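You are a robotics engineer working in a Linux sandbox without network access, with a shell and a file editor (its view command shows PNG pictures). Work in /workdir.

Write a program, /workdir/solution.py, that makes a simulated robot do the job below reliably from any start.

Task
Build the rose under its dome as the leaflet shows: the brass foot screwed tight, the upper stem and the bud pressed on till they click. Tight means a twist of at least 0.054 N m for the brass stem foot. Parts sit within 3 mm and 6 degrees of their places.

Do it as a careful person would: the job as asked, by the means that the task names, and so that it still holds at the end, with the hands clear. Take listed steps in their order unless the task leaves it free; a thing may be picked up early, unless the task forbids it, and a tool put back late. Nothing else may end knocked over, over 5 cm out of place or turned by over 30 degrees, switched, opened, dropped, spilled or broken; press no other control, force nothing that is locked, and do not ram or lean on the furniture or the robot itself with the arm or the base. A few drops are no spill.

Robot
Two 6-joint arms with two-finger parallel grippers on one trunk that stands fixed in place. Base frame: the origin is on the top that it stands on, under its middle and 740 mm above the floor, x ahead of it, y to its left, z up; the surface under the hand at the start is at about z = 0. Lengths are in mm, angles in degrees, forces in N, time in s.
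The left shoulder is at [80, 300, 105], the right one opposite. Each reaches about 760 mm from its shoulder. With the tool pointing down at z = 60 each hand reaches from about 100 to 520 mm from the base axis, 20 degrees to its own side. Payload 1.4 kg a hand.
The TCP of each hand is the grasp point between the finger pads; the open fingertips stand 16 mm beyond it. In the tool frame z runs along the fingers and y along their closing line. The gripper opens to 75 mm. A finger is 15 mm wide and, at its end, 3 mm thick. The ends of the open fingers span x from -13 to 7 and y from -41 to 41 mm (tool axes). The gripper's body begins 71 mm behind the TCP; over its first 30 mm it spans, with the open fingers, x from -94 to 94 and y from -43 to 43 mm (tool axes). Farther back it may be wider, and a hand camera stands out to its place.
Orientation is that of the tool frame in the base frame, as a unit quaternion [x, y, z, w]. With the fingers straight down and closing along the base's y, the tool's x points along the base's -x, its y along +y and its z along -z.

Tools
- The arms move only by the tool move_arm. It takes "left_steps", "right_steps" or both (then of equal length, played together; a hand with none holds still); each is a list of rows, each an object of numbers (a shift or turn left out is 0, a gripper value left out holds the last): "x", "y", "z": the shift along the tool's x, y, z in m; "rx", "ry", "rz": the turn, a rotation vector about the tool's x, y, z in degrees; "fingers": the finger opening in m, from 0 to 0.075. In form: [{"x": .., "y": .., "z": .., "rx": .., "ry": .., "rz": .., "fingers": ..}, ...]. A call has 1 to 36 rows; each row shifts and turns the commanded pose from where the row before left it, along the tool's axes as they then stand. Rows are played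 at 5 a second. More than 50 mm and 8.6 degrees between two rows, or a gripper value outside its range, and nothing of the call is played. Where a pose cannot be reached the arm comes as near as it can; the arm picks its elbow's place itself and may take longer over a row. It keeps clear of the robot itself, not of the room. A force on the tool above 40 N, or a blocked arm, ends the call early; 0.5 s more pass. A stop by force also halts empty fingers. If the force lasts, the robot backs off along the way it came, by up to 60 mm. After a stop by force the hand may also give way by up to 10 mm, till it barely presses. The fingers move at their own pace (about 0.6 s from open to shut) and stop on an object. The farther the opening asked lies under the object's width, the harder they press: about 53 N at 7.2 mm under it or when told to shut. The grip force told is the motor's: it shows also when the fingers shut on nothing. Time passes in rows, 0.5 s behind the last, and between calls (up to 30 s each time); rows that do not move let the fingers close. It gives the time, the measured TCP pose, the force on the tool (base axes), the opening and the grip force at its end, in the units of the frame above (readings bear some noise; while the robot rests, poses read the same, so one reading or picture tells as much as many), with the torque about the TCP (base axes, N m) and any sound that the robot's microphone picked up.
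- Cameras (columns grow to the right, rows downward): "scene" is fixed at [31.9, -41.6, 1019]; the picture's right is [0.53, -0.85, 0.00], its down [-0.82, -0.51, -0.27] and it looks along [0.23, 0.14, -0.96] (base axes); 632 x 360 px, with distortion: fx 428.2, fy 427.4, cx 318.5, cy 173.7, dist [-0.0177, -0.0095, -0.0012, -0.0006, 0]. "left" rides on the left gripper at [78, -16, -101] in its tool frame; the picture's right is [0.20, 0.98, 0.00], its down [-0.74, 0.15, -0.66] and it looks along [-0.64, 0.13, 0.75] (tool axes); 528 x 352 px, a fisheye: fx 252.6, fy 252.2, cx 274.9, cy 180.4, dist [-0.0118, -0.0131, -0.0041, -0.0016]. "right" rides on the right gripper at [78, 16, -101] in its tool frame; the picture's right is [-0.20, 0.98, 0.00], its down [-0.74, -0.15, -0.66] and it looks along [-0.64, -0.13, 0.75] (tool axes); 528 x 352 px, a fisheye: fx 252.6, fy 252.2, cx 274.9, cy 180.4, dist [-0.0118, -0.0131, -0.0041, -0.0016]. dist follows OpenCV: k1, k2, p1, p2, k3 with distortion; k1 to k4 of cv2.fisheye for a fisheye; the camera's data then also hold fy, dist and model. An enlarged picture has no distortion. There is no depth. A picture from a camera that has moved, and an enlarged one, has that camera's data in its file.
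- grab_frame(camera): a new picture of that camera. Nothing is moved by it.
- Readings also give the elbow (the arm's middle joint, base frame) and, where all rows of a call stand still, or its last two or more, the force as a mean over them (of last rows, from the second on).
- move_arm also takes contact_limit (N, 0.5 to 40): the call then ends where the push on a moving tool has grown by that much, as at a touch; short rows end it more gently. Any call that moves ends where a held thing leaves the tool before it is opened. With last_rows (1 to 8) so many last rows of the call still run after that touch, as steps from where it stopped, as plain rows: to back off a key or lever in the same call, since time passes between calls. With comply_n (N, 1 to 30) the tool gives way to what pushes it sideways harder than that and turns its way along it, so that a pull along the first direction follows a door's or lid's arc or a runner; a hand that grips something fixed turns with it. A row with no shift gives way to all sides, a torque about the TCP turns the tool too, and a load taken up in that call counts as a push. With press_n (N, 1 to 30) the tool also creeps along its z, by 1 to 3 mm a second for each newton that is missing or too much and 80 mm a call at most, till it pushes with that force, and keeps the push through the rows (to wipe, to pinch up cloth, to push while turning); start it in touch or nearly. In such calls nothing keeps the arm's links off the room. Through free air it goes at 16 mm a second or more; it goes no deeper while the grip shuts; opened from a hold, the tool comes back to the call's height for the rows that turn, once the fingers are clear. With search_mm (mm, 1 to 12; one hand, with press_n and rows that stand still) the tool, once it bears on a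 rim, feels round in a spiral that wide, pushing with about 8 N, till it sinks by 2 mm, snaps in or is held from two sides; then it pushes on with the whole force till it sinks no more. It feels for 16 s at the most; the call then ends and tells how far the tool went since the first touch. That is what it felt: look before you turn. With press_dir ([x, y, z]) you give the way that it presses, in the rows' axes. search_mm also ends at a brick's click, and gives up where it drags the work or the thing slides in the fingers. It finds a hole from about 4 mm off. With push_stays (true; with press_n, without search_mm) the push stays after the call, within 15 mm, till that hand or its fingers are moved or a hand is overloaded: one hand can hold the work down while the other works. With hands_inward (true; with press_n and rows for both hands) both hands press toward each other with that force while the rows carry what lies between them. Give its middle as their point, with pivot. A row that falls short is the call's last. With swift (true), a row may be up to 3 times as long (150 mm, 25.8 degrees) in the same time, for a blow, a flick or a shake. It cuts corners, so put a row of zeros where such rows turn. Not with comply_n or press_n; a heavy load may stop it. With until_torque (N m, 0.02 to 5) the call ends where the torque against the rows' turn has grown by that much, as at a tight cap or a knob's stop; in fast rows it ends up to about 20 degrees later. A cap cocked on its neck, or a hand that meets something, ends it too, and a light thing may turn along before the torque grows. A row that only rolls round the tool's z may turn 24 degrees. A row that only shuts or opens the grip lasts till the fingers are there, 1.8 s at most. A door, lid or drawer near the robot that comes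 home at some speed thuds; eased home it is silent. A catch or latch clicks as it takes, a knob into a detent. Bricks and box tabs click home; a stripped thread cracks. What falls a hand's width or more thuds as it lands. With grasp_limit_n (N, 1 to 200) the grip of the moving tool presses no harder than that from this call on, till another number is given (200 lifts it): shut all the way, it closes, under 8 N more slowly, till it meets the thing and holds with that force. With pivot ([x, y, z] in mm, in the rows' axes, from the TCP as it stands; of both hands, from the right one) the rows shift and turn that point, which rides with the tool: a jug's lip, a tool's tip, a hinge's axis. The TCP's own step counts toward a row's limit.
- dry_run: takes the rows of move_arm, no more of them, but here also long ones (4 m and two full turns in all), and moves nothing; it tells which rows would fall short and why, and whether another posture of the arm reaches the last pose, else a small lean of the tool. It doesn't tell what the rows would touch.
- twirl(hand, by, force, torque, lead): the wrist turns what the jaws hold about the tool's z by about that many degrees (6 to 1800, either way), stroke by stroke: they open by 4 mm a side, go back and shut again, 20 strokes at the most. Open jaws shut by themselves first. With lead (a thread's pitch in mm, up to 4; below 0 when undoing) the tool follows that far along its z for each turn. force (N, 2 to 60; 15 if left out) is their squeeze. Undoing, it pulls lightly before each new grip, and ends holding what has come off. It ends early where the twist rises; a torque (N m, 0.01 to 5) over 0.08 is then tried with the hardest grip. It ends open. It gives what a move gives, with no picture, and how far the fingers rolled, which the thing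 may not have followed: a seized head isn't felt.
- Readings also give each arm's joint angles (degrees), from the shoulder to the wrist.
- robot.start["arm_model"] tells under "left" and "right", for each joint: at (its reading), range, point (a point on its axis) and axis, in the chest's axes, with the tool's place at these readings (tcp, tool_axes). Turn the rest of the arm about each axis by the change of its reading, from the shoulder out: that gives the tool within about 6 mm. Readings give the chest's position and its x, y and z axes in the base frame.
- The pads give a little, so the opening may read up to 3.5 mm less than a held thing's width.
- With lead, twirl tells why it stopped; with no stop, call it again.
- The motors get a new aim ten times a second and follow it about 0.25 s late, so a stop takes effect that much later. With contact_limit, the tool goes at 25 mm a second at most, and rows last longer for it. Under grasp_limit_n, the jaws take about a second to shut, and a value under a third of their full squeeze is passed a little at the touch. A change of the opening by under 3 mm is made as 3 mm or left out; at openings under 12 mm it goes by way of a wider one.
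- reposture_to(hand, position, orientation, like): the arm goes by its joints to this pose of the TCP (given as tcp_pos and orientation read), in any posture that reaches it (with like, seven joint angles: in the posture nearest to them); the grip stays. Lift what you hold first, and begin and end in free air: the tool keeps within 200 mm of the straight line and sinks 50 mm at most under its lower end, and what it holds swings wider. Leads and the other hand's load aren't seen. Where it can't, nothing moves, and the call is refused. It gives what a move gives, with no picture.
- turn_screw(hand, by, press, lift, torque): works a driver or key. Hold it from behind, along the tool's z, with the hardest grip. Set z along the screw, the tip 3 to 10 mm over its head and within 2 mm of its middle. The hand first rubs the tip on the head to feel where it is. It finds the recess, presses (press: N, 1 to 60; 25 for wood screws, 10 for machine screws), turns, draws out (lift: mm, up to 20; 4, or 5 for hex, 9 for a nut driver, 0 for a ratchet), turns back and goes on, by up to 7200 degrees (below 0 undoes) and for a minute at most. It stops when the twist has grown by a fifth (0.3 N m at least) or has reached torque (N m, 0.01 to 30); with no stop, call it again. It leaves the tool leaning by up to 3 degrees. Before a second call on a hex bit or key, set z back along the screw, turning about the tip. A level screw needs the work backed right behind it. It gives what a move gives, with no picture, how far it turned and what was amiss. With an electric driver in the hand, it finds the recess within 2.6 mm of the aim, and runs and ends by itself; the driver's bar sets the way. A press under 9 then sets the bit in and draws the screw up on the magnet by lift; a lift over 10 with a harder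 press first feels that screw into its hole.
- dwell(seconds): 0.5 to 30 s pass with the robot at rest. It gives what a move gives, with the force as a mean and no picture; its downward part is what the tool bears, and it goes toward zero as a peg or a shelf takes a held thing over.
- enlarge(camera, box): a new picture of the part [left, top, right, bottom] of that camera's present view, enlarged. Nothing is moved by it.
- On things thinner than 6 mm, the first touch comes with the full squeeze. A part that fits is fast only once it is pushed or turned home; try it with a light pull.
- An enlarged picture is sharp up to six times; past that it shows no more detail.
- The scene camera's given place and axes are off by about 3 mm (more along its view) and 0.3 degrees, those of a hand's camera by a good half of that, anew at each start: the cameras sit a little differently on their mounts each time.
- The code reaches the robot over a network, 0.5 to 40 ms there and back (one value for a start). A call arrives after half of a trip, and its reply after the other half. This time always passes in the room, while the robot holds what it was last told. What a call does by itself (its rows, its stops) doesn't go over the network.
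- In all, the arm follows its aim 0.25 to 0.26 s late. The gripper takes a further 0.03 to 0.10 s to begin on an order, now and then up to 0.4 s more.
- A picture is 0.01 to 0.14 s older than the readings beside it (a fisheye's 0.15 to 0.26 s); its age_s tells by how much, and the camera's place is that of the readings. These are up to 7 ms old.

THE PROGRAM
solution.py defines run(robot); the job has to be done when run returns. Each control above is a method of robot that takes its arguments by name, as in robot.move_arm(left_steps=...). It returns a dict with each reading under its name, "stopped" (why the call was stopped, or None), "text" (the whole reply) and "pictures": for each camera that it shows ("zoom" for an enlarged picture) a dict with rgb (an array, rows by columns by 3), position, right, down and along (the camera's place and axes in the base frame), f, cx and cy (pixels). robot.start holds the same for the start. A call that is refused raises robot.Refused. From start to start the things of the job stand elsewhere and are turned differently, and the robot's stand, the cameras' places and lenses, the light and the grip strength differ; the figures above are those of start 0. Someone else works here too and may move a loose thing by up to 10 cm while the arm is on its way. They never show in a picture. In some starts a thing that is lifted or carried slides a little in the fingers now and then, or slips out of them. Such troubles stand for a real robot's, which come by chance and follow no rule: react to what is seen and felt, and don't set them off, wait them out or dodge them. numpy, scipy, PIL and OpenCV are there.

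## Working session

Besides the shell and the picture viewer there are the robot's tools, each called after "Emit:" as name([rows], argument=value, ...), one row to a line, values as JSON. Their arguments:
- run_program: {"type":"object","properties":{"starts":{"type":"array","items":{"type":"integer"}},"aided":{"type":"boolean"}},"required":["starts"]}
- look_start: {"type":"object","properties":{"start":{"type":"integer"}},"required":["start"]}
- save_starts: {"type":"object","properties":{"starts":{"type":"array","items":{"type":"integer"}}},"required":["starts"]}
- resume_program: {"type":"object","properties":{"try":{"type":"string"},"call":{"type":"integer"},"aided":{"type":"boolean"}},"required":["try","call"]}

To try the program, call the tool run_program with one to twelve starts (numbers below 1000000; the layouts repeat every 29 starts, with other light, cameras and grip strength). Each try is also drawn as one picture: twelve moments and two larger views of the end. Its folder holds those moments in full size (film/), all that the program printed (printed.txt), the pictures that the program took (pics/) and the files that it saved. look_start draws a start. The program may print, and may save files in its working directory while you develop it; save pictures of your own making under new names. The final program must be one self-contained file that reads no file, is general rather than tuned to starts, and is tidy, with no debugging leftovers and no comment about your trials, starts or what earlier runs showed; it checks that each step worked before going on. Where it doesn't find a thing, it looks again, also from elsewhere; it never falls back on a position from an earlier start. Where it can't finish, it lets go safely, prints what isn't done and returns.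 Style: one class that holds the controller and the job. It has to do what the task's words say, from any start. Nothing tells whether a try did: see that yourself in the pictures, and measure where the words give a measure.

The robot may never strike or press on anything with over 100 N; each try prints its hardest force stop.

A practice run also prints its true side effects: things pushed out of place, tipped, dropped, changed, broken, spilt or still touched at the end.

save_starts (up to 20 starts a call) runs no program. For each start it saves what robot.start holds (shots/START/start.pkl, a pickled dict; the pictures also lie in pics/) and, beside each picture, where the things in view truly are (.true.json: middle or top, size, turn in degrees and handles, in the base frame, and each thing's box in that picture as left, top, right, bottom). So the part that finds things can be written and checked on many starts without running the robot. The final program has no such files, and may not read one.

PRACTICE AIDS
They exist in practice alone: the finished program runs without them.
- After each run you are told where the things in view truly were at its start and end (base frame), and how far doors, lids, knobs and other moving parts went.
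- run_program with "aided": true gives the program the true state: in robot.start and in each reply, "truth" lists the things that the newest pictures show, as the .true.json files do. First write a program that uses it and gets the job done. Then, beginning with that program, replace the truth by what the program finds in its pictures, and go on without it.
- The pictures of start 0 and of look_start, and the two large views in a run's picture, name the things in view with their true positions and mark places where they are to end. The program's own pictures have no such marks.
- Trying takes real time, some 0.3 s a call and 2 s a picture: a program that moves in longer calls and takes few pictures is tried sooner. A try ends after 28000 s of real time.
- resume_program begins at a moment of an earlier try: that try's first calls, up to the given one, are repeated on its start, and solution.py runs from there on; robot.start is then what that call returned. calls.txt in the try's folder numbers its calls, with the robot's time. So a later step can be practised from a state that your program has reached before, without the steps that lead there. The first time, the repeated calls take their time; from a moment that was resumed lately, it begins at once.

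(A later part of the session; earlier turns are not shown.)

```bash
cd /workdir; cat src/d_motion.py src/e_look.py
```

```text
class RoseBuilder:
    """Controller and job. A step that goes wrong raises RuntimeError and is tried again."""

    def __init__(self, robot):
        self.robot = robot
        self.readings = {key: value for key, value in robot.start.items() if key != 'pictures'}
        self.read = {hand: self.joint_readings(hand) for hand in HANDS}
        self.aim = {hand: None for hand in HANDS}
        self.commanded = {hand: None for hand in HANDS}
        self.drag = {hand: np.c_[FRICTION, 0.15 * np.eye(6)[1], -0.07 * np.eye(6)[1], np.zeros(6)] for hand in HANDS}
        self.doubt = {hand: np.tile(np.diag([0.25, 0.04, 0.04, 0.1]) ** 2, (6, 1, 1)) for hand in HANDS}
        self.biased = {hand: np.zeros(6) for hand in HANDS}
        self.errors = {hand: np.zeros(15) for hand in HANDS}
        self.mount = {hand: self.picture_mount(hand, robot.start['pictures'][hand]) for hand in HANDS}
        self.lens = {hand: self.picture_view(robot.start['pictures'][hand], np.eye(4)) for hand in HANDS}
        self.resting = {hand: True for hand in HANDS}
        self.held = {hand: None for hand in HANDS}
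        self.things = {}
        self.built = []
        self.sightings = []
        self.spot = 0
        self.board = self.leaflet = None
        self.explored = False
        self.random = np.random.default_rng(0)

    # ---- Readings ----

    def call(self, tool, **arguments):
        reply = getattr(self.robot, tool)(**arguments)
        self.readings.update({key: value for key, value in reply.items() if key != 'pictures'})
        if 'left_tcp_pos' in reply:
            self.read = {hand: self.joint_readings(hand) for hand in HANDS}
        return reply

    def joint_readings(self, hand):
        """Joint angles that agree best with the rounded angles and the rounded tool pose."""
        q = np.delete(np.array(self.readings[hand + '_joint angles'], float), 2)
        T, J = forward(hand, q), jacobian(hand, q)
        R = Rotation.from_quat(self.readings[hand + '_orientation']).as_matrix()
        miss = np.r_[self.readings[hand + '_tcp_pos'] - T[:3, 3], rotvec(R @ T[:3, :3].T)]
        weight = np.array([0.4, 0.4, 0.4, 0.6, 0.6, 0.6])
        return q + np.linalg.lstsq(np.r_[J * weight[:, None], np.eye(6)], np.r_[miss * weight, np.zeros(6)], None)[0]

    def opening(self, hand):
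        return self.readings[hand + '_grip_width']

    def links(self, hand):
        """Joint angles behind the gears' backlash."""
        lag = 0 if self.aim[hand] is None else self.aim[hand] - self.read[hand]
        return self.read[hand] - BACKLASH * np.clip(2 * lag / FRICTION, -1, 1)

    @staticmethod
    def deviation(hand, q, errors):
        """How far the true joint angles lie from the read ones: offsets, and bending under the arm's weight."""
        bend = weight_torques(hand, q) * errors[12:]
        return errors[:6] + bend @ np.eye(6)[1:4]

    def joints(self, hand):
        q = self.links(hand)
        return q + self.deviation(hand, q, self.errors[hand])

    def as_read(self, hand, q):
        errors = self.errors[hand]
        return q - self.deviation(hand, q - errors[:6], errors)

    def tool(self, hand):
        return forward(hand, self.joints(hand))

    # ---- Obstacles ----

    def floor_height(self, points):
        if self.board is None:
            return np.full(np.shape(points)[:-1], BOARD_TOP)
        return np.where(box_distance(np.asarray(points) * [1, 1, 0], self.board, BOARD_HALF) <= 0, BOARD_TOP, 0.)

    def distances(self, points, ignore=()):
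        """How far the points are from the room and from the parts on the table."""
        x, y, z = np.moveaxis(points, -1, 0)
        gaps = [z - (BOARD_TOP if self.board is None else 0), np.hypot(x, y) - np.where(z < 110, 52, 35),
                y + 570, 660 - y, 640 - x]
        gaps += [np.maximum(np.hypot(*np.moveaxis(points - arm_base(hand), -1, 0)[:2]) - 75, z - 12) for hand in HANDS]
        if self.board is not None:
            gaps.append(box_distance(points, self.board, BOARD_HALF))
        if self.leaflet is not None:
            gaps.append(box_distance(points, self.leaflet, LEAFLET_HALF))
        if not self.explored:
            gaps.append(box_distance(points, pose(None, [450, 0, 0]), [300, 600, 200]))
        for name, T in self.things.items():
            if name not in ignore:
                gaps += [cylinder_distance(points, T, *cylinder) for cylinder in PARTS[name].hull]
        return np.min(gaps, 0)

    def spheres(self, hand, q, opening, load):
        """Spheres round the arm and round its load, which is a part's name and its pose in the tool."""
        centres, radii, in_hand = arm_spheres(hand, q, opening)
        if load:
            ring = np.c_[np.cos(np.arange(8) * np.pi / 4), np.sin(np.arange(8) * np.pi / 4)]
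            skin = np.concatenate([np.c_[r * ring, np.full(8, h)] for r, bottom, top in PARTS[load[0]].hull
                                   for h in np.linspace(bottom, top, 2 + int((top - bottom) / 30))])
            centres = np.concatenate([apply(forward(hand, q), apply(load[1], skin)), centres], -2)
            radii, in_hand = np.r_[np.zeros(len(skin)), radii], in_hand + len(skin)
        return centres, radii, in_hand

    def clearance(self, hand, q, opening=None, ignore=(), load=True, both=True, guided=False):
        """The least gap round the arm for each row of joint angles. Fingertips guided by sight need less."""
        opening = self.opening(hand) if opening is None else opening
        centres, radii, in_hand = self.spheres(hand, q, opening, self.held[hand] if load is True else load)
        away = norm(centres[:, :-3] - forward(hand, q)[:, None, :3, 3])
        gaps = self.distances(centres[:, :-3], ignore) - radii[:-3] - np.clip(away / 25 - 4, 0, 8)
        if guided:
            gaps *= np.interp(away, [25, 60, 140], [10, 3, 1.5])
        own = np.minimum(cylinder_distance(centres[:, :in_hand], pose(None, arm_base(hand)), 60, -105, 45),
                         norm(centres[:, :in_hand, None] - centres[:, None, -5:-1]).min(-1) - 50) - radii[:in_hand]
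        least = np.minimum(gaps.min(1), own.min(1))
        if both:
            other = HANDS[hand == 'left']
            theirs, their_radii, _ = self.spheres(other, self.joints(other), self.opening(other), self.held[other])
            a, b = [(r > 0) | (np.arange(len(r)) % 5 == 0) for r in (radii, their_radii)]
            mine = centres[:, a]
            squares = (mine ** 2).sum(-1)[..., None] - 2 * mine @ theirs[b].T + (theirs[b] ** 2).sum(-1)
            apart = np.sqrt(np.maximum(squares, 0)) - radii[a, None] - their_radii[b]
            least = np.minimum(least, apart.min((1, 2)) - 25)
        return least

    def joint_margin(self, hand, q):
        """Degrees left to the nearest joint limit or singular posture, for true joint angles."""
        read = q - self.errors[hand][:6]
        heading = turn(2, SIDE[hand] * read[..., 0])[..., 0]
        outreach = ((chain(hand, read)[1][3] - arm_base(hand)) * heading).sum(-1)
        margin = np.minimum(np.minimum(read - LOWER, UPPER - read).min(-1), (outreach - 65) / 4)
        return np.nan_to_num(margin, nan=-99)

    def room(self, hand, poses, margin=3.5, **options):
        """Joint angles and clearance for tool poses; the clearance is -99 out of reach."""
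        q = solve_joints(hand, poses)
        gap = np.full(len(q), -99.)
        within = np.flatnonzero(self.joint_margin(hand, q) > margin)
        for start in range(0, len(within), 400):
            some = within[start:start + 400]
            gap[some] = self.clearance(hand, q[some], **options)
        return q, gap

    def route(self, hand, goal, margin=16):
        """Corners of a short, free way in joint space, or None."""
        ends = np.array([self.joints(hand), goal])
        end_gaps, slack = self.clearance(hand, ends), min(3, self.joint_margin(hand, ends).min() - 2)

        def free(q):
            needed = (end_gaps - 1 + 0.15 * norm((q[:, None] - ends) * LEVERS)).min(1)
            return (self.clearance(hand, q) > np.minimum(needed, margin)) & (self.joint_margin(hand, q) > slack)

        if free(subdivide(ends, 1.5)).all():
            return ends
        lifts = np.array([[0, -a, b, 0, 0, 0] for a, b in ((5, 0), (12, 0), (12, -8), (24, 0), (24, 12), (35, 8))])
        bases = ends[0] + np.linspace(0, 1, 4)[:, None] * (ends[1] - ends[0])
        nodes = np.r_[ends, (bases[:, None] + lifts).reshape(-1, 6)]
        for scatter in (8, 16, 28):
            extra = bases[self.random.integers(4, size=50)] + lifts[self.random.integers(6, size=50)]
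            nodes = np.r_[nodes, extra + self.random.normal(0, scatter, (50, 6))]
            nodes = np.r_[ends, nodes[2:][free(nodes[2:])]]
            cost, checked = norm((nodes[:, None] - nodes) * LEVERS) + 15, set()
            for _ in range(150):
                length, before = dijkstra(cost, indices=1, return_predecessors=True)
                if length[0] > 1e5:
                    break
                way = [0]
                while way[-1] != 1:
                    way.append(before[way[-1]])
                for a, b in zip(way, way[1:]):
                    if (a, b) not in checked and not free(subdivide(nodes[[a, b]], 1.5)).all():
                        cost[a, b] = cost[b, a] = 1e6
                        break
                    checked.add((a, b))
                else:
                    return nodes[way]
        return None

    # ---- Motion ----

    def anchor(self, hand, q=None):
        """Rows are relative; this makes the commanded pose a known one, by default the one that is read."""
        q = np.clip(self.read[hand] if q is None else q, LOWER + 0.5, UPPER - 0.5)
        T = forward(hand, q)
        position, orientation = T[:3, 3].round(1), Rotation.from_matrix(T[:3, :3]).as_quat().round(3)
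        self.call('reposture_to', hand=hand, position=position.tolist(), orientation=orientation.tolist(),
                  like=np.insert(q, 2, 0).tolist())
        self.commanded[hand] = pose(Rotation.from_quat(orientation).as_matrix(), position)
        self.aim[hand], self.resting[hand] = q, False

    def row_to(self, hand, T):
        """The next row. The robot rounds its rows, so each makes up for the rounding of those before."""
        step = inverse(self.commanded[hand]) @ T
        shift, turning = step[:3, 3].round(1), rotvec(step[:3, :3]).round(2)
        self.commanded[hand] = self.commanded[hand] @ pose(rotation(turning), shift)
        return dict(zip(('x', 'y', 'z', 'rx', 'ry', 'rz'), np.r_[shift / 1000, turning].tolist()))

    def play(self, hand, aims, opening=None, **options):
        """Sends commanded joint angles, a row for each; gives the text of the replies."""
        rows, text = [], ''
        for last, aim in zip([self.aim[hand], *aims], aims):
            count = 1 + int(max(norm((aim - last) * LEVERS) / 45, abs(aim - last)[3:].max() / 7))
            while True:
                T = forward(hand, np.linspace(last, aim, count + 1))
                D = inverse(T[:-1]) @ T[1:]
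                if norm(D[:, :3, 3]).max() < 48 and norm(rotvec(D[:, :3, :3])).max() < 8.4:
                    break
                count += 1
            rows += [self.row_to(hand, goal) for goal in T[1:]]
        if opening is not None:
            rows[0]['fingers'] = float(np.clip(opening, 0, 75)) / 1000
        self.aim[hand], self.resting[hand] = np.array(aims[-1]), False
        for start in range(0, len(rows), 36):
            reply = self.call('move_arm', **{hand + '_steps': rows[start:start + 36]}, **options)
            text += reply['text']
            if reply['stopped'] or 'out of reach' in reply['text']:
                self.note('STOP', reply['stopped'], reply['text'][:300])  # dev
                self.anchor(hand)
                raise RuntimeError('the %s arm was stopped: %s' % (hand, reply['stopped'] or 'out of reach'))
        return text

    def bias(self, hand, q, push=0.):
        """The lead that carries the load's weight and makes it push down."""
        if not self.held[hand]:
            return yielding(hand, q, -push * UP, np.array([0., 0., 16.]))
        name, grasp = self.held[hand]
        shape = PARTS[name]
        return (yielding(hand, q, shape.weight * UP, apply(grasp, [0, 0, shape.middle]))
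                + yielding(hand, q, -push * UP, grasp[:3, 3]))

    def lead(self, hand, path, push=0.):
        """Commands for a path of true joint angles, each ahead by what friction holds back.

        The lead is built up gently before and eased afterwards, so that no joint is shaken loose or creeps on.
        Also gives the last direction of each joint, and the last bias."""
        last = self.links(hand)
        lag, directions, aims = self.aim[hand] - last - self.biased[hand], np.zeros(6), []
        for true in path:
            q, bias = self.as_read(hand, true), self.bias(hand, true, push)
            moving = abs(q - last) > 0.04
            directions = np.where(moving, np.sign(q - last), directions)
            terms = lag_terms(hand, q, directions) * self.drag[hand]
            needed = np.where(moving, terms.sum(1), lag)
            if not aims:
                aims += [self.aim[hand] + k * (needed - lag + bias - self.biased[hand]) for k in (0.4, 0.8)]
            lag, last = needed, np.where(moving, q, last)
            aims.append(last + lag + bias)
        aims += [aims[-1] - k * terms[:, :2].sum(1) for k in (0, 0, 0, 0.2, 0.4)]
        return list(np.clip(aims, LOWER + 0.5, UPPER - 0.5)), directions, bias

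    def follow(self, hand, path, opening=None, learn=True, push=0.):
        """Moves through true joint angles, a row for each; in free air it learns how far the joints stay behind."""
        aims, directions, self.biased[hand] = self.lead(hand, path, push)
        text = self.play(hand, aims, opening)
        self.resting[hand] = True
        if learn:
            terms = lag_terms(hand, self.links(hand), directions) * abs(directions)[:, None]
            lag = aims[-3] - self.links(hand) - self.biased[hand]
            surprise = np.clip(lag - (terms * self.drag[hand]).sum(1), -0.6, 0.6)
            P = self.doubt[hand] + np.diag([0.02, 0.002, 0.002, 0.01]) ** 2
            spread = np.einsum('jab,jb->ja', P, terms)
            gain = spread / ((spread * terms).sum(1) + (0.2 if len(path) < 6 else 0.35) ** 2)[:, None]
            self.drag[hand] = self.drag[hand] + gain * surprise[:, None]
            self.doubt[hand] = P - gain[:, :, None] * spread[:, None]
        return text

    def travel(self, hand, goal, opening=None):
        """Goes round all obstacles to these joint angles."""
        corners = self.route(hand, goal)
        if corners is None:
            raise RuntimeError('no free way for the %s arm' % hand)
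        self.run_route(hand, corners, opening)

    def run_route(self, hand, corners, opening=None):
        """Moves from corner to corner, gently at each."""
        path, stride = [], 16 if self.held[hand] else 24
        for a, b in zip(corners, corners[1:]):
            count = 3 + int(max(norm((b - a) * LEVERS) / stride, abs(b - a).max() / 4.4))
            path += list(a + (b - a) * eased(count)[:, None])
        self.follow(hand, path, opening)

    def line(self, hand, goal, stride):
        """True joint angles that take the tool straight to a pose."""
        T = self.tool(hand)
        length = max(norm(goal[:3, 3] - T[:3, 3]), 2 * norm(rotvec(goal[:3, :3] @ T[:3, :3].T)))
        count = 1 + int(length / stride)
        path = solve_joints(hand, between(T, goal, np.arange(1, count + 1) / count))
        if self.joint_margin(hand, path).min() < -1:
            raise RuntimeError('out of reach for the %s arm' % hand)
        return path

    def slide(self, hand, goal, stride=8, **options):
        return self.follow(hand, self.line(hand, goal, stride), **options)

    def trim(self, hand, goal, point, weights):
        """The weighted miss of a point of the tool, and the joint angles that mend it best.

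        A joint either rests or slips a fair step, and each that slips brings its own scatter."""
        subsets = (np.arange(1, 64)[:, None] >> np.arange(6)) & 1
        q, T = self.joints(hand), self.tool(hand)
        miss = np.r_[apply(goal, point) - apply(T, point), rotvec(goal[:3, :3] @ T[:3, :3].T)] * weights
        J = jacobian(hand, q)
        J[:3] += np.radians(np.cross(J[3:].T, T[:3, :3] @ point)).T
        J *= np.array(weights)[:, None]
        steps = np.linalg.pinv(J * subsets[:, None]) @ miss * subsets
        steps = np.sign(steps) * np.maximum(abs(steps), 0.12) * subsets
        cost = norm(steps @ J.T - miss) ** 2 + 0.06 * subsets @ (SCATTER * norm(J.T)) ** 2
        cost += 99 * (self.joint_margin(hand, q + steps) < 1)
        return norm(miss), q + steps[cost.argmin()]

    def settle(self, hand, goal, point=(0, 0, 16), weights=(2, 2, 0.7, 0.7, 0.7, 0.15), tries=8, learn=True):
        """Trims the pose till the weighted miss is under one."""
        for _ in range(tries):
            miss, q = self.trim(hand, goal, point, weights)
            if miss < 1:
                return True
            self.follow(hand, np.linspace(self.joints(hand), q, 3)[1:], learn=learn)
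        return False

    def relax(self, hand):
        """Takes the strain out of the joints, so that the hand stays put when it lets go."""
        self.biased[hand] = self.bias(hand, self.joints(hand))
        lag = np.clip(self.aim[hand] - self.links(hand) - self.biased[hand], -0.4 * FRICTION, 0.4 * FRICTION)
        self.play(hand, list(np.linspace(self.aim[hand], self.links(hand) + self.biased[hand] + lag, 5)[1:]))

    def grip(self, hand, opening, force=200):
        """Moves the fingers only; gives their opening."""
        self.play(hand, [self.aim[hand]] * 3, opening, grasp_limit_n=force)
        return self.opening(hand)

    # ---- Pictures ----

    def picture_mount(self, hand, picture):
        """The camera's pose in the tool, as the picture gives it."""
        R = Rotation.from_matrix(np.c_[picture['right'], picture['down'], picture['along']]).as_matrix()
        return inverse(forward(hand, self.read[hand])) @ pose(R, picture['position'])

    @staticmethod
    def picture_view(picture, camera):
        image = cv2.GaussianBlur(np.sqrt(np.asarray(picture['rgb'], np.float32)), (0, 0), 0.8)
        free = np.zeros(image.shape[:2], np.float32)
        free[3:-3, 3:-3] = 1
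        return SimpleNamespace(image=image, free=free, edges=None, pose=camera, f=picture['f'],
                               centre=np.array([picture['cx'], picture['cy']]),
                               dist=np.array(picture['dist']) if picture.get('model') == 'fisheye' else None)

    def camera(self, hand, links, errors):
        """The true pose of a hand's camera."""
        tool = forward(hand, links + self.deviation(hand, links, errors))
        return tool @ self.mount[hand] @ pose(rotation(errors[9:12]), errors[6:9])

    def come_to_rest(self, hand):
        for _ in range(4):
            before = self.read[hand]
            if self.resting[hand]:
                return
            self.call('dwell', seconds=0.5)
            self.resting[hand] = abs(self.read[hand] - before).max() < 0.15

    def take(self, hand, point=None, radius=None):
        """A picture by the hand's camera: the whole of it, or enlarged round a point."""
        self.come_to_rest(hand)
        links = self.links(hand)
        camera = self.camera(hand, links, self.errors[hand])
        if point is None:
            picture = self.call('grab_frame', camera=hand)['pictures'][hand]
        else:
            lens = self.lens[hand]
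            lens.pose = camera
            half = max(36, lens.f * np.arctan(radius / norm(point - lens.pose[:3, 3])))
            size = np.array(lens.image.shape[1::-1])
            middle = np.clip(project(lens, point), 30, size - 30)
            box = np.r_[np.maximum(middle - half, 0), np.minimum(middle + half, size)]
            picture = self.call('enlarge', camera=hand, box=[int(v) for v in box])['pictures']['zoom']
        view = self.picture_view(picture, camera)
        view.hand, view.links = hand, links
        mask_fingers(view, self.tool(hand), self.opening(hand))
        return view

    def viewpoints(self, hand, point, distance, elevation=(25, 80), count=1500, margin=15):
        """Joint angles of free poses from which the camera sees the point beyond the fingertips."""
        u = self.random.uniform(size=(7, count))
        heading = np.degrees(np.arctan2(*(point - arm_base(hand))[1::-1]))
        R = (turn(2, heading + 50 * u[0] - 25) @ turn(1, 10 - 75 * u[1]) @ turn(0, 60 * u[2] - 30) @ DOWNWARD
             @ turn(2, 200 * u[3] - 100))
        ray = unit(np.c_[0.5 * u[4] - 0.25, -0.22 - 0.25 * u[5], np.ones(count)]) @ self.mount[hand][:3, :3].T
        seen = self.mount[hand][:3, 3] + ray * (distance[0] + (distance[1] - distance[0]) * u[6])[:, None]
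        poses = pose(R, point - (R @ seen[..., None])[..., 0])
        steep = 90 - angle_between((R @ ray[..., None])[..., 0], -UP)
        q, gap = self.room(hand, poses[(steep > elevation[0]) & (steep < elevation[1])], margin=5)
        return q[gap > margin]

    def look_at(self, hand, point, distance, elevation=(25, 80), unlike=()):
        """Moves to a near viewpoint, or to one whose joint angles differ most from those given."""
        for stretch in (1, 1.3, 1.7, 2.2):
            q = self.viewpoints(hand, point, np.array(distance) * stretch, elevation)
            if len(q) > 5:
                cost = norm((q - self.joints(hand)) * LEVERS)
                if len(unlike):
                    cost = 0.02 * cost - norm((q[:, None] - np.array(unlike)) * [2, 1.5, 1.5, 1, 1, 0.6]).min(1)
                for k in np.argsort(cost)[:4]:
                    corners = self.route(hand, q[k])
                    if corners is not None:
                        return self.run_route(hand, corners)
        raise RuntimeError('no viewpoint for the %s hand' % hand)

    # ---- Calibration ----

    def retract(self, hand):
        """From the start pose back and up, away from whatever stands ahead."""
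        self.anchor(hand)
        T = self.tool(hand)
        back = shifted(T, [-55, 0, 25])
        self.slide(hand, back, 15, opening=30)
        high = pose(turn(1, -20) @ DOWNWARD, [min(back[0, 3] - 40, 270), T[1, 3], 235])
        self.slide(hand, high, 25)

    def lookout(self, hand, azimuth, pitch=20):
        """A high pose from which the camera overlooks the table; the azimuth counts inward."""
        R = turn(2, SIDE[hand] * azimuth)
        self.travel(hand, solve_joints(hand, pose(R @ turn(1, -pitch) @ DOWNWARD, arm_base(hand) + R @ [190, 0, 150])))

    def sight_plinth(self, hand, guess, reach):
        """Fits the plinth in an enlarged picture and keeps the sighting for the calibration."""
        shape = PARTS['plinth']
        view = self.take(hand, apply(guess, [0, 0, 20]), 72 + reach)
        ray = guess[:3, 3] - view.pose[:3, 3]
        guesses = [shifted(guess, k * ray) for k in ((0, -0.05, 0.05, -0.1, 0.1) if reach > 15 else (0,))]
        fit = locate(view, shape, guesses, covariance(15, 15, 4 if reach > 15 else 1), reach, 4)
        self.show(view, [(shape, fit.pose)], 'plinth %.2f' % fit.quality)  # dev
        if fit.quality < 0.45:
            return None
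        self.sightings.append(SimpleNamespace(hand=hand, links=view.links, spot=self.spot,
                                              seen=inverse(view.pose) @ fit.pose))
        return fit.pose

    def calibrate(self):
        """Finds joint offsets, camera mounts and bending such that all sightings show one level plinth."""
        spots = sorted({s.spot for s in self.sightings})
        groups = []
        for hand in HANDS:
            own = [s for s in self.sightings if s.hand == hand]
            if own:
                groups.append((hand, *[np.array(v) for v in zip(*[(s.links, s.seen, spots.index(s.spot))
                                                                  for s in own])]))
        expected = np.tile([2.5] * 6 + [1.7] * 3 + [0.25] * 3 + [0.05, 0.15, 0.25], 2)

        def misses(x):
            out = [x[:30] / expected]
            places = np.c_[x[30:].reshape(-1, 2), np.full(len(spots), BOARD_TOP + 20)]
            for hand, links, seen, spot in groups:
                T = self.camera(hand, links, x[:30].reshape(2, 15)[HANDS.index(hand)]) @ seen
                noise = 0.25 + norm(seen[:, :3, 3])[:, None] / 600
                out.append(((T[:, :3, 3] + 20 * T[:, :3, 2] - places[spot]) / noise).ravel())
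                out.append((np.degrees(T[:, :2, 2]) / 0.25).ravel())
            return np.concatenate(out)

        start = np.r_[self.errors['left'], self.errors['right'], np.tile(self.things['plinth'][:2, 3], len(spots))]
        solution = least_squares(misses, start, loss='soft_l1', f_scale=1.5)
        self.note('calibration', len(self.sightings), 'rms %.2f max %.1f' % (solution.fun[30:].std(), abs(solution.fun[30:]).max()), solution.x[:15], solution.x[15:30], solution.x[-2:], level=2)  # dev
        self.errors = dict(zip(HANDS, solution.x[:30].reshape(2, 15)))
        self.things['plinth'] = pose(None, [*solution.x[-2:], BOARD_TOP])

    def find_plinth(self, hand):
        """Looks for a large circle from ever more places, and checks it by its outline."""
        for azimuth in (45, 20, 70, 0):
            self.lookout(hand, azimuth)
            maps = edge_maps(*top_view(self.take(hand), 16))
            for place in map_peaks(np.max([ring_votes(maps, r) for r in (56, 60, 64, 68, 72)], 0), 3, 60):
                found = self.sight_plinth(hand, pose(None, [*place, BOARD_TOP]), 35)
                if found is not None:
                    return found
        raise RuntimeError('the plinth was not found')

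    def study_plinth(self, hand, count, distance):
        """Looks at the plinth from very different postures and calibrates with what was seen."""
        for _ in range(count):
            known = [s.links for s in self.sightings if s.hand == hand]
            self.look_at(hand, apply(self.things['plinth'], [0, 0, 20]), distance, unlike=known)
            if self.sight_plinth(hand, self.things['plinth'], 25 if len(known) < 4 else 10) is not None:
                self.calibrate()
```

```bash
cd /workdir; cat src/f_handle.py src/g_plan.py; cat dev.py build.py lab.py
```

```text
    # ---- Measuring parts ----

    def mask_part(self, view, name, T):
        for radius, bottom, top in PARTS[name].hull:
            ring = (radius + 1) * turn(2, np.arange(16) * 22.5)[:, :, 0]
            cover(view, apply(T, np.r_[ring + bottom * UP, ring + top * UP]))

    def close_up(self, hand, name, T, reach):
        shape = PARTS[name]
        return self.take(hand, apply(T, [0, 0, shape.middle]), np.hypot(shape.radius, shape.middle) + reach)

    def measure(self, hand, name, reach=8):
        """Looks at a loose part once more from where the hand is; gives the quality of the fit."""
        T = self.things[name]
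        view = self.close_up(hand, name, T, reach + 4)
        fit = locate(view, PARTS[name], [T], covariance(reach, 1.5, 1.5, 4), reach)
        self.show(view, [(PARTS[name], fit.pose)], '%s %.2f' % (name, fit.quality))  # dev
        self.note('measure', name, fit.quality, fit.pose[:3, 3], fit.pose[:3, 2], 'shift', fit.pose[:3, 3] - T[:3, 3])  # dev
        self.things[name] = fit.pose
        if 20 < tilt_of(fit.pose) < 160:
            self.things[name] = pose(turn(2, heading_of(fit.pose[:3, 2])) @ turn(1, tilt_of(fit.pose)), fit.pose[:3, 3])
        return fit.quality

    def measure_load(self, hand, slack=1.):
        """Fits the part in the hand; gives the picture."""
        name, grasp = self.held[hand]
        tool = self.tool(hand)
        view = self.close_up(hand, name, tool @ grasp, 14)
        tool = self.tool(hand)
        A = np.kron(np.eye(2), tool[:3, :3]) * [3, 1, 3, 1.5, 6, 1.5] * slack
        fit = locate(view, PARTS[name], [tool @ grasp], A @ A.T, 5 * slack)
        self.show(view, [(PARTS[name], fit.pose)], 'held %s %.2f' % (name, fit.quality))  # dev
        self.held[hand] = name, inverse(tool) @ fit.pose
        self.note('load', name, fit.quality, self.held[hand][1][:3, 3], self.held[hand][1][:3, 2], 'shift', self.held[hand][1][:3, 3] - grasp[:3, 3])  # dev
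        return view

    def set_plinth(self, T):
        for name in ['plinth', *self.built]:
            self.things[name] = T @ pose(None, [0, 0, PARTS[name].seat])

    def measure_plinth(self, hand, close=(), reach=6):
        """Fits the plinth with what is built on it, past the part in the hand."""
        shape, T = assembly(self.built), self.things['plinth']
        views = [self.take(hand, apply(T, [0, 0, 25]), 72 + reach), *close]
        if self.held[hand]:
            for view in views:
                self.mask_part(view, self.held[hand][0], self.tool(hand) @ self.held[hand][1])
        level, spread = pose(None, T[:3, 3]), covariance(reach, 3, 0.4)
        fit = locate(views[0], shape, [level], spread, reach)
        fit = refine(views, shape, fit.pose, shifted(level, fit.pose[:3, 3] - T[:3, 3]), spread, (4, 2.5, 1.5, 1))
        for view in views: self.show(view, [(shape, fit.pose)], 'base %.2f' % fit.quality)  # dev
        self.note('base', fit.quality, fit.pose[:3, 3], fit.pose[:3, 2], 'shift', fit.pose[:3, 3] - T[:3, 3])  # dev
        self.set_plinth(fit.pose)
        return fit.quality

    # ---- Taking and placing ----

    def rate(self, hand, poses, lifts, **options):
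        """How roomy each tool pose is, on its way up as well; below zero it can't be taken."""
        score = np.full(len(poses), 99.)
        for lift in lifts:
            live = np.flatnonzero(score > 0)
            q, gap = self.room(hand, shifted(poses[live], lift * UP), guided=True, both=False, **options)
            spare = np.minimum(gap - 4, 2.5 * (self.joint_margin(hand, q) - 3.5))
            spare = np.minimum(spare, 30 - 0.1 * np.nan_to_num(abs(q[:, 4:] - [90, 0]).sum(1)))
            score[live] = np.minimum(score[live], spare)
        return np.minimum(score, 30)

    def go_to(self, hand, T):
        self.travel(hand, solve_joints(hand, T))

    def pick(self, hand, name, grasp, lift=30):
        """Takes a part; grasp is the tool's pose in the part's frame."""
        _, _, width, opening, force = PARTS[name].grip
        self.grip(hand, opening)
        self.go_to(hand, shifted(self.things[name] @ grasp, lift * UP))
        self.measure(hand, name)
        self.slide(hand, shifted(self.things[name] @ grasp, 10 * UP), 5)
        self.measure(hand, name, 3)
        self.settle(hand, shifted(self.things[name] @ grasp, 4 * UP), weights=(1.2, 1.2, 0.5, 0.5, 0.5, 0.15))
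        self.settle(hand, self.things[name] @ grasp, weights=(1.2, 1.2, 1.2, 0.5, 0.5, 0.15), tries=4, learn=False)
        found = self.grip(hand, 0, force)
        self.note('gripped', name, found, self.readings[hand + '_gripper_force'], 'miss', self.tool(hand)[:3, 3] - (self.things[name] @ grasp)[:3, 3], level=0)  # dev
        self.held[hand] = name, inverse(self.tool(hand)) @ self.things.pop(name)
        self.slide(hand, shifted(self.tool(hand), lift * UP), 5)
        self.measure_load(hand)

    def tool_for(self, hand, T, spun):
        """The tool pose that puts the load at T, turned about its axis as near as can be to the tool pose spun."""
        grasp = self.held[hand][1]
        R = spun[:3, :3] @ grasp[:3, :3]
        return pose(swing(R[:, 2], T[:3, 2]) @ R, T[:3, 3]) @ inverse(grasp)

    def seat(self, name, above=0.):
        return self.things['plinth'] @ pose(None, [0, 0, PARTS[name].seat + above])

    def offset(self, hand):
        """Where the load's foot is, from its seat."""
        name, grasp = self.held[hand]
        return (inverse(self.seat(name)) @ self.tool(hand) @ grasp)[:3, 3]

    def align(self, hand, spun, above):
        """Brings the load over its seat by sight."""
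        name = self.held[hand][0]
        for _ in range(4):
            self.measure_plinth(hand, [self.measure_load(hand, 0.5)])
            goal, point = self.tool_for(hand, self.seat(name, above), spun), self.held[hand][1][:3, 3]
            self.note('offset', name, self.offset(hand), angle_between((self.tool(hand) @ self.held[hand][1])[:3, 2], UP), level=0)  # dev
            if self.trim(hand, goal, point, (1.5, 1.5, 0.4, 0.6, 0.6, 0.1))[0] < 1:
                return
            self.settle(hand, goal, point, (2, 2, 0.5, 0.7, 0.7, 0.1))

    def step_down(self, hand, spun, by, push=0., aside=(0, 0)):
        """One small step of the load toward its seat; gives how far above it the load then is."""
        name, grasp = self.held[hand]
        goal = self.tool_for(hand, shifted(self.seat(name, self.offset(hand)[2] - by), [*aside, 0]), spun)
        q = self.trim(hand, goal, grasp[:3, 3], (2, 2, 1.2, 0.7, 0.7, 0.1))[1]
        text = self.follow(hand, np.linspace(self.joints(hand), q, 4)[1:], learn=False, push=push)
        self.note('  down', name, 'push', push, self.offset(hand), 'ft', self.readings[hand + '_ft_force'], 'w', self.opening(hand), level=0)  # dev
        return self.offset(hand)[2]

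    def let_go(self, hand, opening, lift=30):
        name, grasp = self.held[hand]
        self.things[name] = self.tool(hand) @ grasp
        self.held[hand] = None
        self.relax(hand)
        self.grip(hand, opening)
        self.slide(hand, shifted(self.tool(hand), lift * UP), 5)

    def put_down(self, hand, T, lift=25):
        """Sets the load down at T and lets go."""
        name = self.held[hand][0]
        spun = T @ inverse(self.held[hand][1])
        self.go_to(hand, shifted(spun, lift * UP))
        self.measure_load(hand)
        goal = self.tool_for(hand, T, spun)
        self.slide(hand, shifted(goal, 7 * UP), 4)
        self.settle(hand, shifted(goal, 4 * UP), weights=(0.4, 0.4, 0.5, 0.7, 0.7, 0.1))
        self.slide(hand, shifted(goal, -2.5 * UP), 1.5, learn=False)
        self.note('down', name, self.tool(hand)[:3, 3] - goal[:3, 3], self.readings[hand + '_ft_force'], level=0)  # dev
        self.let_go(hand, PARTS[name].grip[3], lift)

    def free_spots(self, name, room):
        """Places on the board with so much room round them, the roomiest first."""
        x, y = grid(np.arange(-100, 101, 25), np.arange(-275, 276, 25))
        spots = apply(self.board, np.c_[x, y, np.full(len(x), BOARD_TOP)])
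        gaps = np.min([norm(spots[:, :2] - apply(T, [0, 0, PARTS[other].middle])[:2])
                       - np.hypot(PARTS[other].radius, 15) for other, T in self.things.items() if other != name], 0)
        return spots[[k for k in np.argsort(-gaps) if gaps[k] > room]]

    # ---- Screwing ----

    def circle(self, hand, start, end, height, tilt, push=0., sink=0., stride=4.):
        """Swings the tool about the foot's axis from one spin to another."""
        count = 4 + int(abs(end - start) / stride)
        t = eased(count)
        poses = self.seat('foot') @ pose(None, (height - sink * t)[:, None] * UP) @ grasp_pose('foot', tilt, start + (end - start) * t)
        self.follow(hand, solve_joints(hand, poses), learn=not self.held[hand], push=push)
        return poses[-1]

    # ---- Planning ----

    def plan(self, name, grasps, targets, lifts=(0, 30), hands=HANDS):
        """The best hand, grasp and target for a part, or None.

        grasps are (tilt, spins, penalty); targets are poses of the part and their penalties."""
        options = dict(opening=PARTS[name].grip[3], load=None, ignore=[name])
        best, (poses, penalties) = None, targets
        for hand in hands:
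            for tilt, spins, penalty in grasps:
                if best and AMPLE - penalty - penalties.min() < best.score:
                    continue
                G = grasp_pose(name, tilt, np.array(spins, float))
                picks = self.rate(hand, self.things[name] @ G, (0, 30), **options)
                g = picks.argmax()
                if picks[g] > 0:
                    places = self.rate(hand, poses @ G[g], lifts, **options)
                    total = np.minimum(np.minimum(places, picks[g]), AMPLE) + 0.05 * (places + picks[g] - 60)
                    total = np.where(places > 0, total - penalties - penalty, -999)
                    k = total.argmax()
                    if places[k] > 0 and (not best or total[k] > best.score):
                        best = SimpleNamespace(score=total[k], hand=hand, grasp=G[g], target=poses[k],
                                               tool=poses[k] @ G[g])
                        best.info = 'tilt %d pick %.1f place %.1f pen %.1f' % (tilt, picks[g], places[k], penalties[k])  # dev
        self.note('plan', name, best and (best.hand, round(best.score, 1), best.info, best.target[:3, 3], best.target[:3, 2]), level=0)  # dev
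        return best

    def plan_standing(self, name):
        """Takes a lying part aslant and stands it up, leaning as little as can be."""
        spots = self.free_spots(name, 45)[:30]
        k, yaw, lean = grid(range(len(spots)), np.arange(0, 360, 30), (0, 4, 8, 12, 16))
        grasps = [(tilt, [180 * (tilt < 0)], 0) for tilt in (-38, -42, -46, -50, -54, 46, 50, 54, 58, 62)]
        return self.plan(name, grasps, (resting(name, spots[k.astype(int)], yaw, lean), 0.04 * lean ** 2))

    def plan_turning(self, name):
        """Lays a lying part down where it is easy to take aslant."""
        spots, tilt = self.free_spots(name, 70)[:30], PARTS[name].lying
        k, yaw = grid(range(len(spots)), np.arange(0, 360, 15))
        poses = resting(name, spots[k.astype(int)], yaw, np.full(len(k), tilt))
        options = dict(opening=PARTS[name].grip[3], load=None, ignore=[name])
        aslant = [[self.rate(hand, poses @ pose(turn(0, slip)) @ grasp_pose(name, 44 - tilt, 180), (0, 30), **options)
                   for slip in (0,)] for hand in HANDS]
        worth = np.min(aslant, 1).max(0)
        grasps = [(sign * (tilt + lean), [180 * (sign < 0)], 0.1 * abs(lean))
                  for lean in (0, -12, 12, -24, 24) for sign in (1, -1)]
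        return self.plan(name, grasps, (poses[worth > 3], np.maximum(10 - worth[worth > 3], 0)))

    def move_part(self, name, plan):
        self.pick(plan.hand, name, plan.grasp)
        self.put_down(plan.hand, plan.target)

    def plan_mounting(self, name, hands=HANDS):
        """Takes an upright part from above and brings it to its seat."""
        shape, spins = PARTS[name], np.arange(0, 360, 10)
        grasps = [(tilt, spins, 0.3 * abs(tilt - shape.tilts[0])) for tilt in shape.tilts]
        targets = self.seat(name) @ pose(turn(2, spins)), np.zeros(len(spins))
        return self.plan(name, grasps, targets, (0, shape.entry + 14), hands)


# ======== development only ========
import pickle, time, sys, traceback, os
np.set_printoptions(precision=2, suppress=True, linewidth=220)
NAMES = {'round plinth':'plinth','moss ring':'moss','brass stem foot':'foot','leaf trio':'leaf','upper stem':'stem','petal cup':'cup','inner bud':'bud','clear dome':'dome'}
LOG = open('dev.log','w'); COUNT=[0,0]; CALLS=[]
def note(self,*a,level=1):
    s='%3d %5.0f '%(COUNT[0],self.readings.get('clock',0))+' '.join('%.2f'%x if isinstance(x,(float,np.floating)) else str(x) for x in a)
    LOG.write((' ' if level>1 else '')+s+'\n'); LOG.flush()
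    if level<1: print(s)
def show(self,view,items=(),label=''):
    im=np.clip(view.image**2*np.where(view.free>0.99,1,.6)[...,None],0,255); im=np.clip(im*min(3,150/np.percentile(im,70)),0,255).astype(np.uint8).copy()
    for shape,T in items:
        try: _,uv,_,rim=outline(view,shape,T,3)
        except Exception: continue
        for (u,v),r in zip(uv,rim):
            if abs(u)<1e4 and abs(v)<1e4: cv2.circle(im,(int(round(u)),int(round(v))),0,(0,255,255) if r else (255,0,255),-1)
    cv2.putText(im,label,(4,im.shape[0]-8),0,.55,(255,255,0),1); COUNT[1]+=1
    cv2.imwrite('v%04d_%03d_%s.jpg'%(COUNT[0],COUNT[1],label.split(' ')[0]),im[...,::-1],[1,88])
RoseBuilder.note=note; RoseBuilder.show=show
_call=RoseBuilder.call
def call(self,tool,**k):
    COUNT[0]+=1; r=_call(self,tool,**k)
    if 'truth' in r or 'truth' in self.readings:
        self.truth={**getattr(self,'truth',{}),**{NAMES.get(t['name'],t['name']):t for t in r.get('truth',[])}}
    extra=[l for l in r['text'].split('\n') if l and not l.startswith(('clock','left_','right_','chest','truth','left joints','right joints')) and 'times; it has' not in l]
    if extra and tool not in('grab_frame','enlarge'): self.note('TEXT',tool,' | '.join(extra)[:400])
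    return r
RoseBuilder.call=call
_take=RoseBuilder.take
def take(self,*a,**k):
    v=_take(self,*a,**k); v.call=COUNT[0]; v.tool=self.tool(v.hand); v.opening=self.opening(v.hand)
    pickle.dump(dict({a:b for a,b in vars(v).items() if a not in('image','free','edges')},things=dict(self.things),held=dict(self.held),built=list(self.built),board=self.board,truth=getattr(self,'truth',None),errors=self.errors[v.hand]),open('view%04d.pk'%COUNT[0],'wb'))
    return v
RoseBuilder.take=take
def checkpoint(self,name):
    st={a:b for a,b in vars(self).items() if a!='robot'}; pickle.dump((COUNT[0],st),open('cp_%s.pk'%name,'wb')); self.note('checkpoint',name,COUNT[0])
RoseBuilder.checkpoint=checkpoint
def restore(robot,path):
    n,st=pickle.load(open(path,'rb')); pm,pv=RoseBuilder.picture_mount,RoseBuilder.__dict__['picture_view']
    RoseBuilder.picture_mount=RoseBuilder.picture_view=lambda *a:None
    b=RoseBuilder(SimpleNamespace(start={**st['readings'],'pictures':dict(left=0,right=0)})); RoseBuilder.picture_mount,RoseBuilder.picture_view=pm,pv
    vars(b).update(st); b.robot=robot; COUNT[0]=n; return b
def true_things(self):
    out={}
    for n,t in self.truth.items():
        c=np.array(t['centre'],float)
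        if n in PARTS: out[n]=pose(None,[c[0],c[1],round(t['foot_top_z'][0]/9)*9.]) if t['tilt']<45 else None
        if n=='rose dome board': self.board=pose(turn(2,t['yaw']+90),[c[0],c[1],0])
        if n=='rose dome leaflet': self.leaflet=leaflet_pose(c[0]-96,c[1],t['yaw']+90)
    return out
RoseBuilder.true_things=true_things
MOVES=[]
_follow=RoseBuilder.follow
def follow(self,hand,path,*a,**k):
    dirs=self.lead(hand,path)[1]; q0=self.links(hand); r=_follow(self,hand,path,*a,**k)
    J=jacobian(hand,self.read[hand]); tq=J[:3].T@np.array(self.readings[hand+'_ft_force'])*.057296+J[3:].T@np.array(self.readings[hand+'_moment'])
    MOVES.append(dict(hand=hand,call=COUNT[0],goal=self.as_read(hand,np.array(path[-1])),q0=q0,links=self.links(hand),read=self.read[hand],aim=self.aim[hand],dirs=dirs,tq=tq,n=len(path),bias=self.biased[hand],drag=self.drag[hand],kw=k,held=self.held[hand] and self.held[hand][0]))
    pickle.dump(MOVES,open('moves.pk','wb')); return r
RoseBuilder.follow=follow
def tr(b,*ns): return ' '.join('%s %s z%s yaw %s tilt %s;'%(n,b.truth[n]['centre'],b.truth[n]['foot_top_z'],b.truth[n]['yaw'],b.truth[n]['tilt']) for n in ns)
def fresh(b):
    n=RoseBuilder.picture_mount,RoseBuilder.__dict__['picture_view']; RoseBuilder.picture_mount=RoseBuilder.picture_view=lambda *a:None
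    c=RoseBuilder(SimpleNamespace(start={**b.readings,'pictures':dict(left=0,right=0)})); RoseBuilder.picture_mount,RoseBuilder.picture_view=n
    b.drag,b.doubt=c.drag,c.doubt
    for h in HANDS: b.anchor(h)
def warm(b,h,n=8):
    for k in range(n): b.follow(h,np.linspace(b.joints(h),b.joints(h)+(-1)**k*np.array([1,-1,-1,1,1,1.]),3)[1:])
    print(b.drag[h].T)
import glob,sys,re
def source(final=False):
    s=''.join(open(f).read() for f in sorted(glob.glob('/workdir/src/*.py')))
    return '\n'.join(l for l in s.split('\n') if not l.endswith('# dev')) if final else s+open('/workdir/dev.py').read()
if __name__=='__main__':
    a=sys.argv[1] if len(sys.argv)>1 else ''
    s=source(a=='final')
    if a.endswith('.py'): s+='\n'+open(a).read()
    compile(s,'solution.py','exec'); open('/workdir/solution.py','w').write(s); print(len(s.split('\n')),'lines')
# offline helpers: the program's source plus loaders for saved views
import sys,os,json,glob,builtins
sys.path.insert(0,'/workdir'); import build
_src=build.source().replace("open('dev.log','w')","open('/workdir/tmp/dev.log','w')"); exec(compile(_src,'solution','exec'))
from PIL import Image
def rundir(n,s=None): return sorted(glob.glob('/workdir/runs/%03d_start%s'%(n,'*' if s is None else s)))[0]
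def views(d,kind=None):
    out=[]; pics=[(f,json.load(open(f))) for f in sorted(glob.glob(d+'/pics/*.json')) if 'true' not in f and not os.path.basename(f).startswith('000')]
    for f in sorted(glob.glob(d+'/view*.pk')):
        v=pickle.load(open(f,'rb'))
        while pics:
            pf,c=pics.pop(0)
            if abs(c['f']-v['f'])<1e-6 and abs(c['cx']-v['centre'][0])<1e-6: break
        if kind and (v['dist'] is None)!=(kind=='zoom'): continue
        c['rgb']=np.array(Image.open(pf.replace('.json','.png')).convert('RGB')); w=RoseBuilder.picture_view(c,v['pose']); vars(w).update(v); w.rgb=c['rgb']; w.file=pf
        mask_fingers(w,w.tool,w.opening); out.append(w)
    return out
def overlay(view,items=(),sc=1,gain=True):
    im=view.image**2 if not hasattr(view,'rgb') else view.rgb.astype(float); im=np.clip(im*(min(3,150/np.percentile(im,70)) if gain else 1),0,255).astype(np.uint8); im=cv2.resize(im,None,fx=sc,fy=sc,interpolation=cv2.INTER_CUBIC)
    for shape,T in items:
        _,uv,_,rim=outline(view,shape,T,3/sc**.5)
        for (u,v),r in zip((uv+.5)*sc-.5,rim):
            if abs(u)<1e4 and abs(v)<1e4: cv2.circle(im,(int(round(u)),int(round(v))),0,(0,255,255) if r else (255,0,255),-1)
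    return im
def tile(ims,cols,w,out='/workdir/tmp/m1.png',labels=None):
    ims=[cv2.resize(i,(w,int(w*i.shape[0]/i.shape[1])),interpolation=cv2.INTER_AREA) for i in ims]; ims=[np.dstack([i]*3) if i.ndim==2 else i for i in ims]; H=max(i.shape[0] for i in ims); M=np.zeros((H*-(-len(ims)//cols),w*cols,3),np.uint8)
    for k,i in enumerate(ims):
        i=i.astype(np.uint8).copy()
        if labels: cv2.putText(i,str(labels[k]),(3,14),0,.5,(255,255,0),1)
        M[k//cols*H:k//cols*H+i.shape[0],k%cols*w:(k%cols+1)*w]=i
    Image.fromarray(M).save(out)
def tagged(n,name):
    d=rundir(n); tags=pickle.load(open(d+'/tags.pk','rb')); return [v for v in views(d,'zoom') if tags.get(v.call)==name]
def triangulate(vs,px):
    A=np.zeros((3,3));b=np.zeros(3)
    for v,p in zip(vs,px):
        if p is None: continue
        d=v.pose[:3,:3]@unit(np.r_[(np.array(p)-v.centre)/v.f,1]); P=np.eye(3)-np.outer(d,d); A+=P; b+=P@v.pose[:3,3]
    return np.linalg.solve(A,b)
def rectify(v,T,R,h0,h1,sc=10,top=None,step=5):
    e=apply(inverse(T),v.pose[:3,3]); side=unit(np.cross([0,0,1],e))
    r,h=np.meshgrid(np.arange(-R,R,1/sc),np.arange(h1,h0,-1/sc))
    P=r[...,None]*side+h[...,None]*UP if top is None else np.dstack([r,h,0*r+top])
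    im=sample(overlay(v),project(v,P@T[:3,:3].T+T[:3,3])).copy(); g=im.copy()
    for x in range(-int(R)//step*step,int(R)+1,step): cv2.line(g,(int((x+R)*sc),0),(int((x+R)*sc),9999),(255,255,255),1); cv2.putText(im,str(x),(int((x+R)*sc),30),0,.4,(255,255,0),1)
    for y in range(int(h0)//step*step,int(h1)+1,step): cv2.line(g,(0,int((h1-y)*sc)),(9999,int((h1-y)*sc)),(255,255,255),1); cv2.putText(im,str(y),(0,int((h1-y)*sc)),0,.4,(255,255,0),1)
    return cv2.addWeighted(im,.75,g,.25,0)
def joint(vs,Ts,mk,par,free,widths=(4,3,2,1.5,1,1,.8),spread=None):
    """per-view poses (prior: the given ones) + shape parameters"""
    par=dict(par); Ts=list(Ts); P=[T.copy() for T in Ts]; n=len(vs); p0=dict(par)
    for w in widths:
        sh=part('',mk(par)); H=np.zeros((6*n+len(free),)*2); g=np.zeros(len(H)); qs=[]
        for i,v in enumerate(vs):
            T=Ts[i]; mid=apply(T,[0,0,sh.middle]); pts,px,ac,rim=outline(v,sh,T,2); s=visible(v,px); pts,px,ac=pts[s],px[s],ac[s]
            sl=np.stack([((project(v,pts+.01*e)-px)*ac).sum(1)/.01 for e in np.eye(3)],1); J=np.zeros((len(px),len(H))); J[:,6*i:6*i+6]=np.c_[sl,np.radians(np.cross(pts-mid,sl))]
            loc=apply(inverse(T),pts); rh=np.c_[np.hypot(loc[:,0],loc[:,1]),loc[:,2]]; pr=sh.profile; d=np.diff(pr,axis=0)
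            t=np.clip(((rh[:,None]-pr[:-1])*d).sum(-1)/((d*d).sum(-1)+1e-9),0,1); k=norm(pr[:-1]+t[...,None]*d-rh[:,None]).argmin(1); t=t[np.arange(len(k)),k][:,None]
            for j,f in enumerate(free):
                dp=(np.array(mk({**par,f:par[f]+.01}),float)-pr)/.01; m=dp[k]*(1-t)+dp[k+1]*t
                J[:,6*n+j]=((np.c_[unit(loc[:,:2])*m[:,:1],m[:,1]]@T[:3,:3].T)*sl).sum(1)
            off,st=edges_near(v.image,px,ac,int(2.5*w+2)); m=st*np.exp(-.5*(off/w)**2); tot=m.sum(1); wt=tot/(tot+.15)*np.minimum(tot,1)/(1.5*max(w,1))**2
            H+=J.T@(J*wt[:,None]); g+=J.T@(wt*(m*off).sum(1)/(tot+1e-9)); F=inverse(covariance(1,1,.5) if spread is None else spread); qs.append(m.max(1).mean())
            H[6*i:6*i+6,6*i:6*i+6]+=F*4; g[6*i:6*i+6]+=4*F@np.r_[apply(P[i],[0,0,sh.middle])-mid,rotvec(P[i][:3,:3]@T[:3,:3].T)]
        for j,f in enumerate(free): H[6*n+j,6*n+j]+=1; g[6*n+j]+=p0[f]-par[f]
        x=np.linalg.solve(H,g); c=np.array([0,0,sh.middle])
        for i in range(n):
            R=rotation(x[6*i+3:6*i+6])@Ts[i][:3,:3]; Ts[i]=pose(R,apply(Ts[i],c)+x[6*i:6*i+3]-R@c)
        for j,f in enumerate(free): par[f]+=x[6*n+j]
        M=axis_pose(np.mean([T[:3,2] for T in Ts],0),np.mean([T[:3,3] for T in Ts],0)); P=[pose(swing(T[:3,2],M[:3,2])@T[:3,:3],M[:3,3]) for T in Ts]
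    print('q',np.array(qs),' '.join('%s=%.2f'%(f,par[f]) for f in free)); print('mean',M[:3,3],M[:3,2],'scatter',np.std([T[:3,3] for T in Ts],0))
    return Ts,par
```

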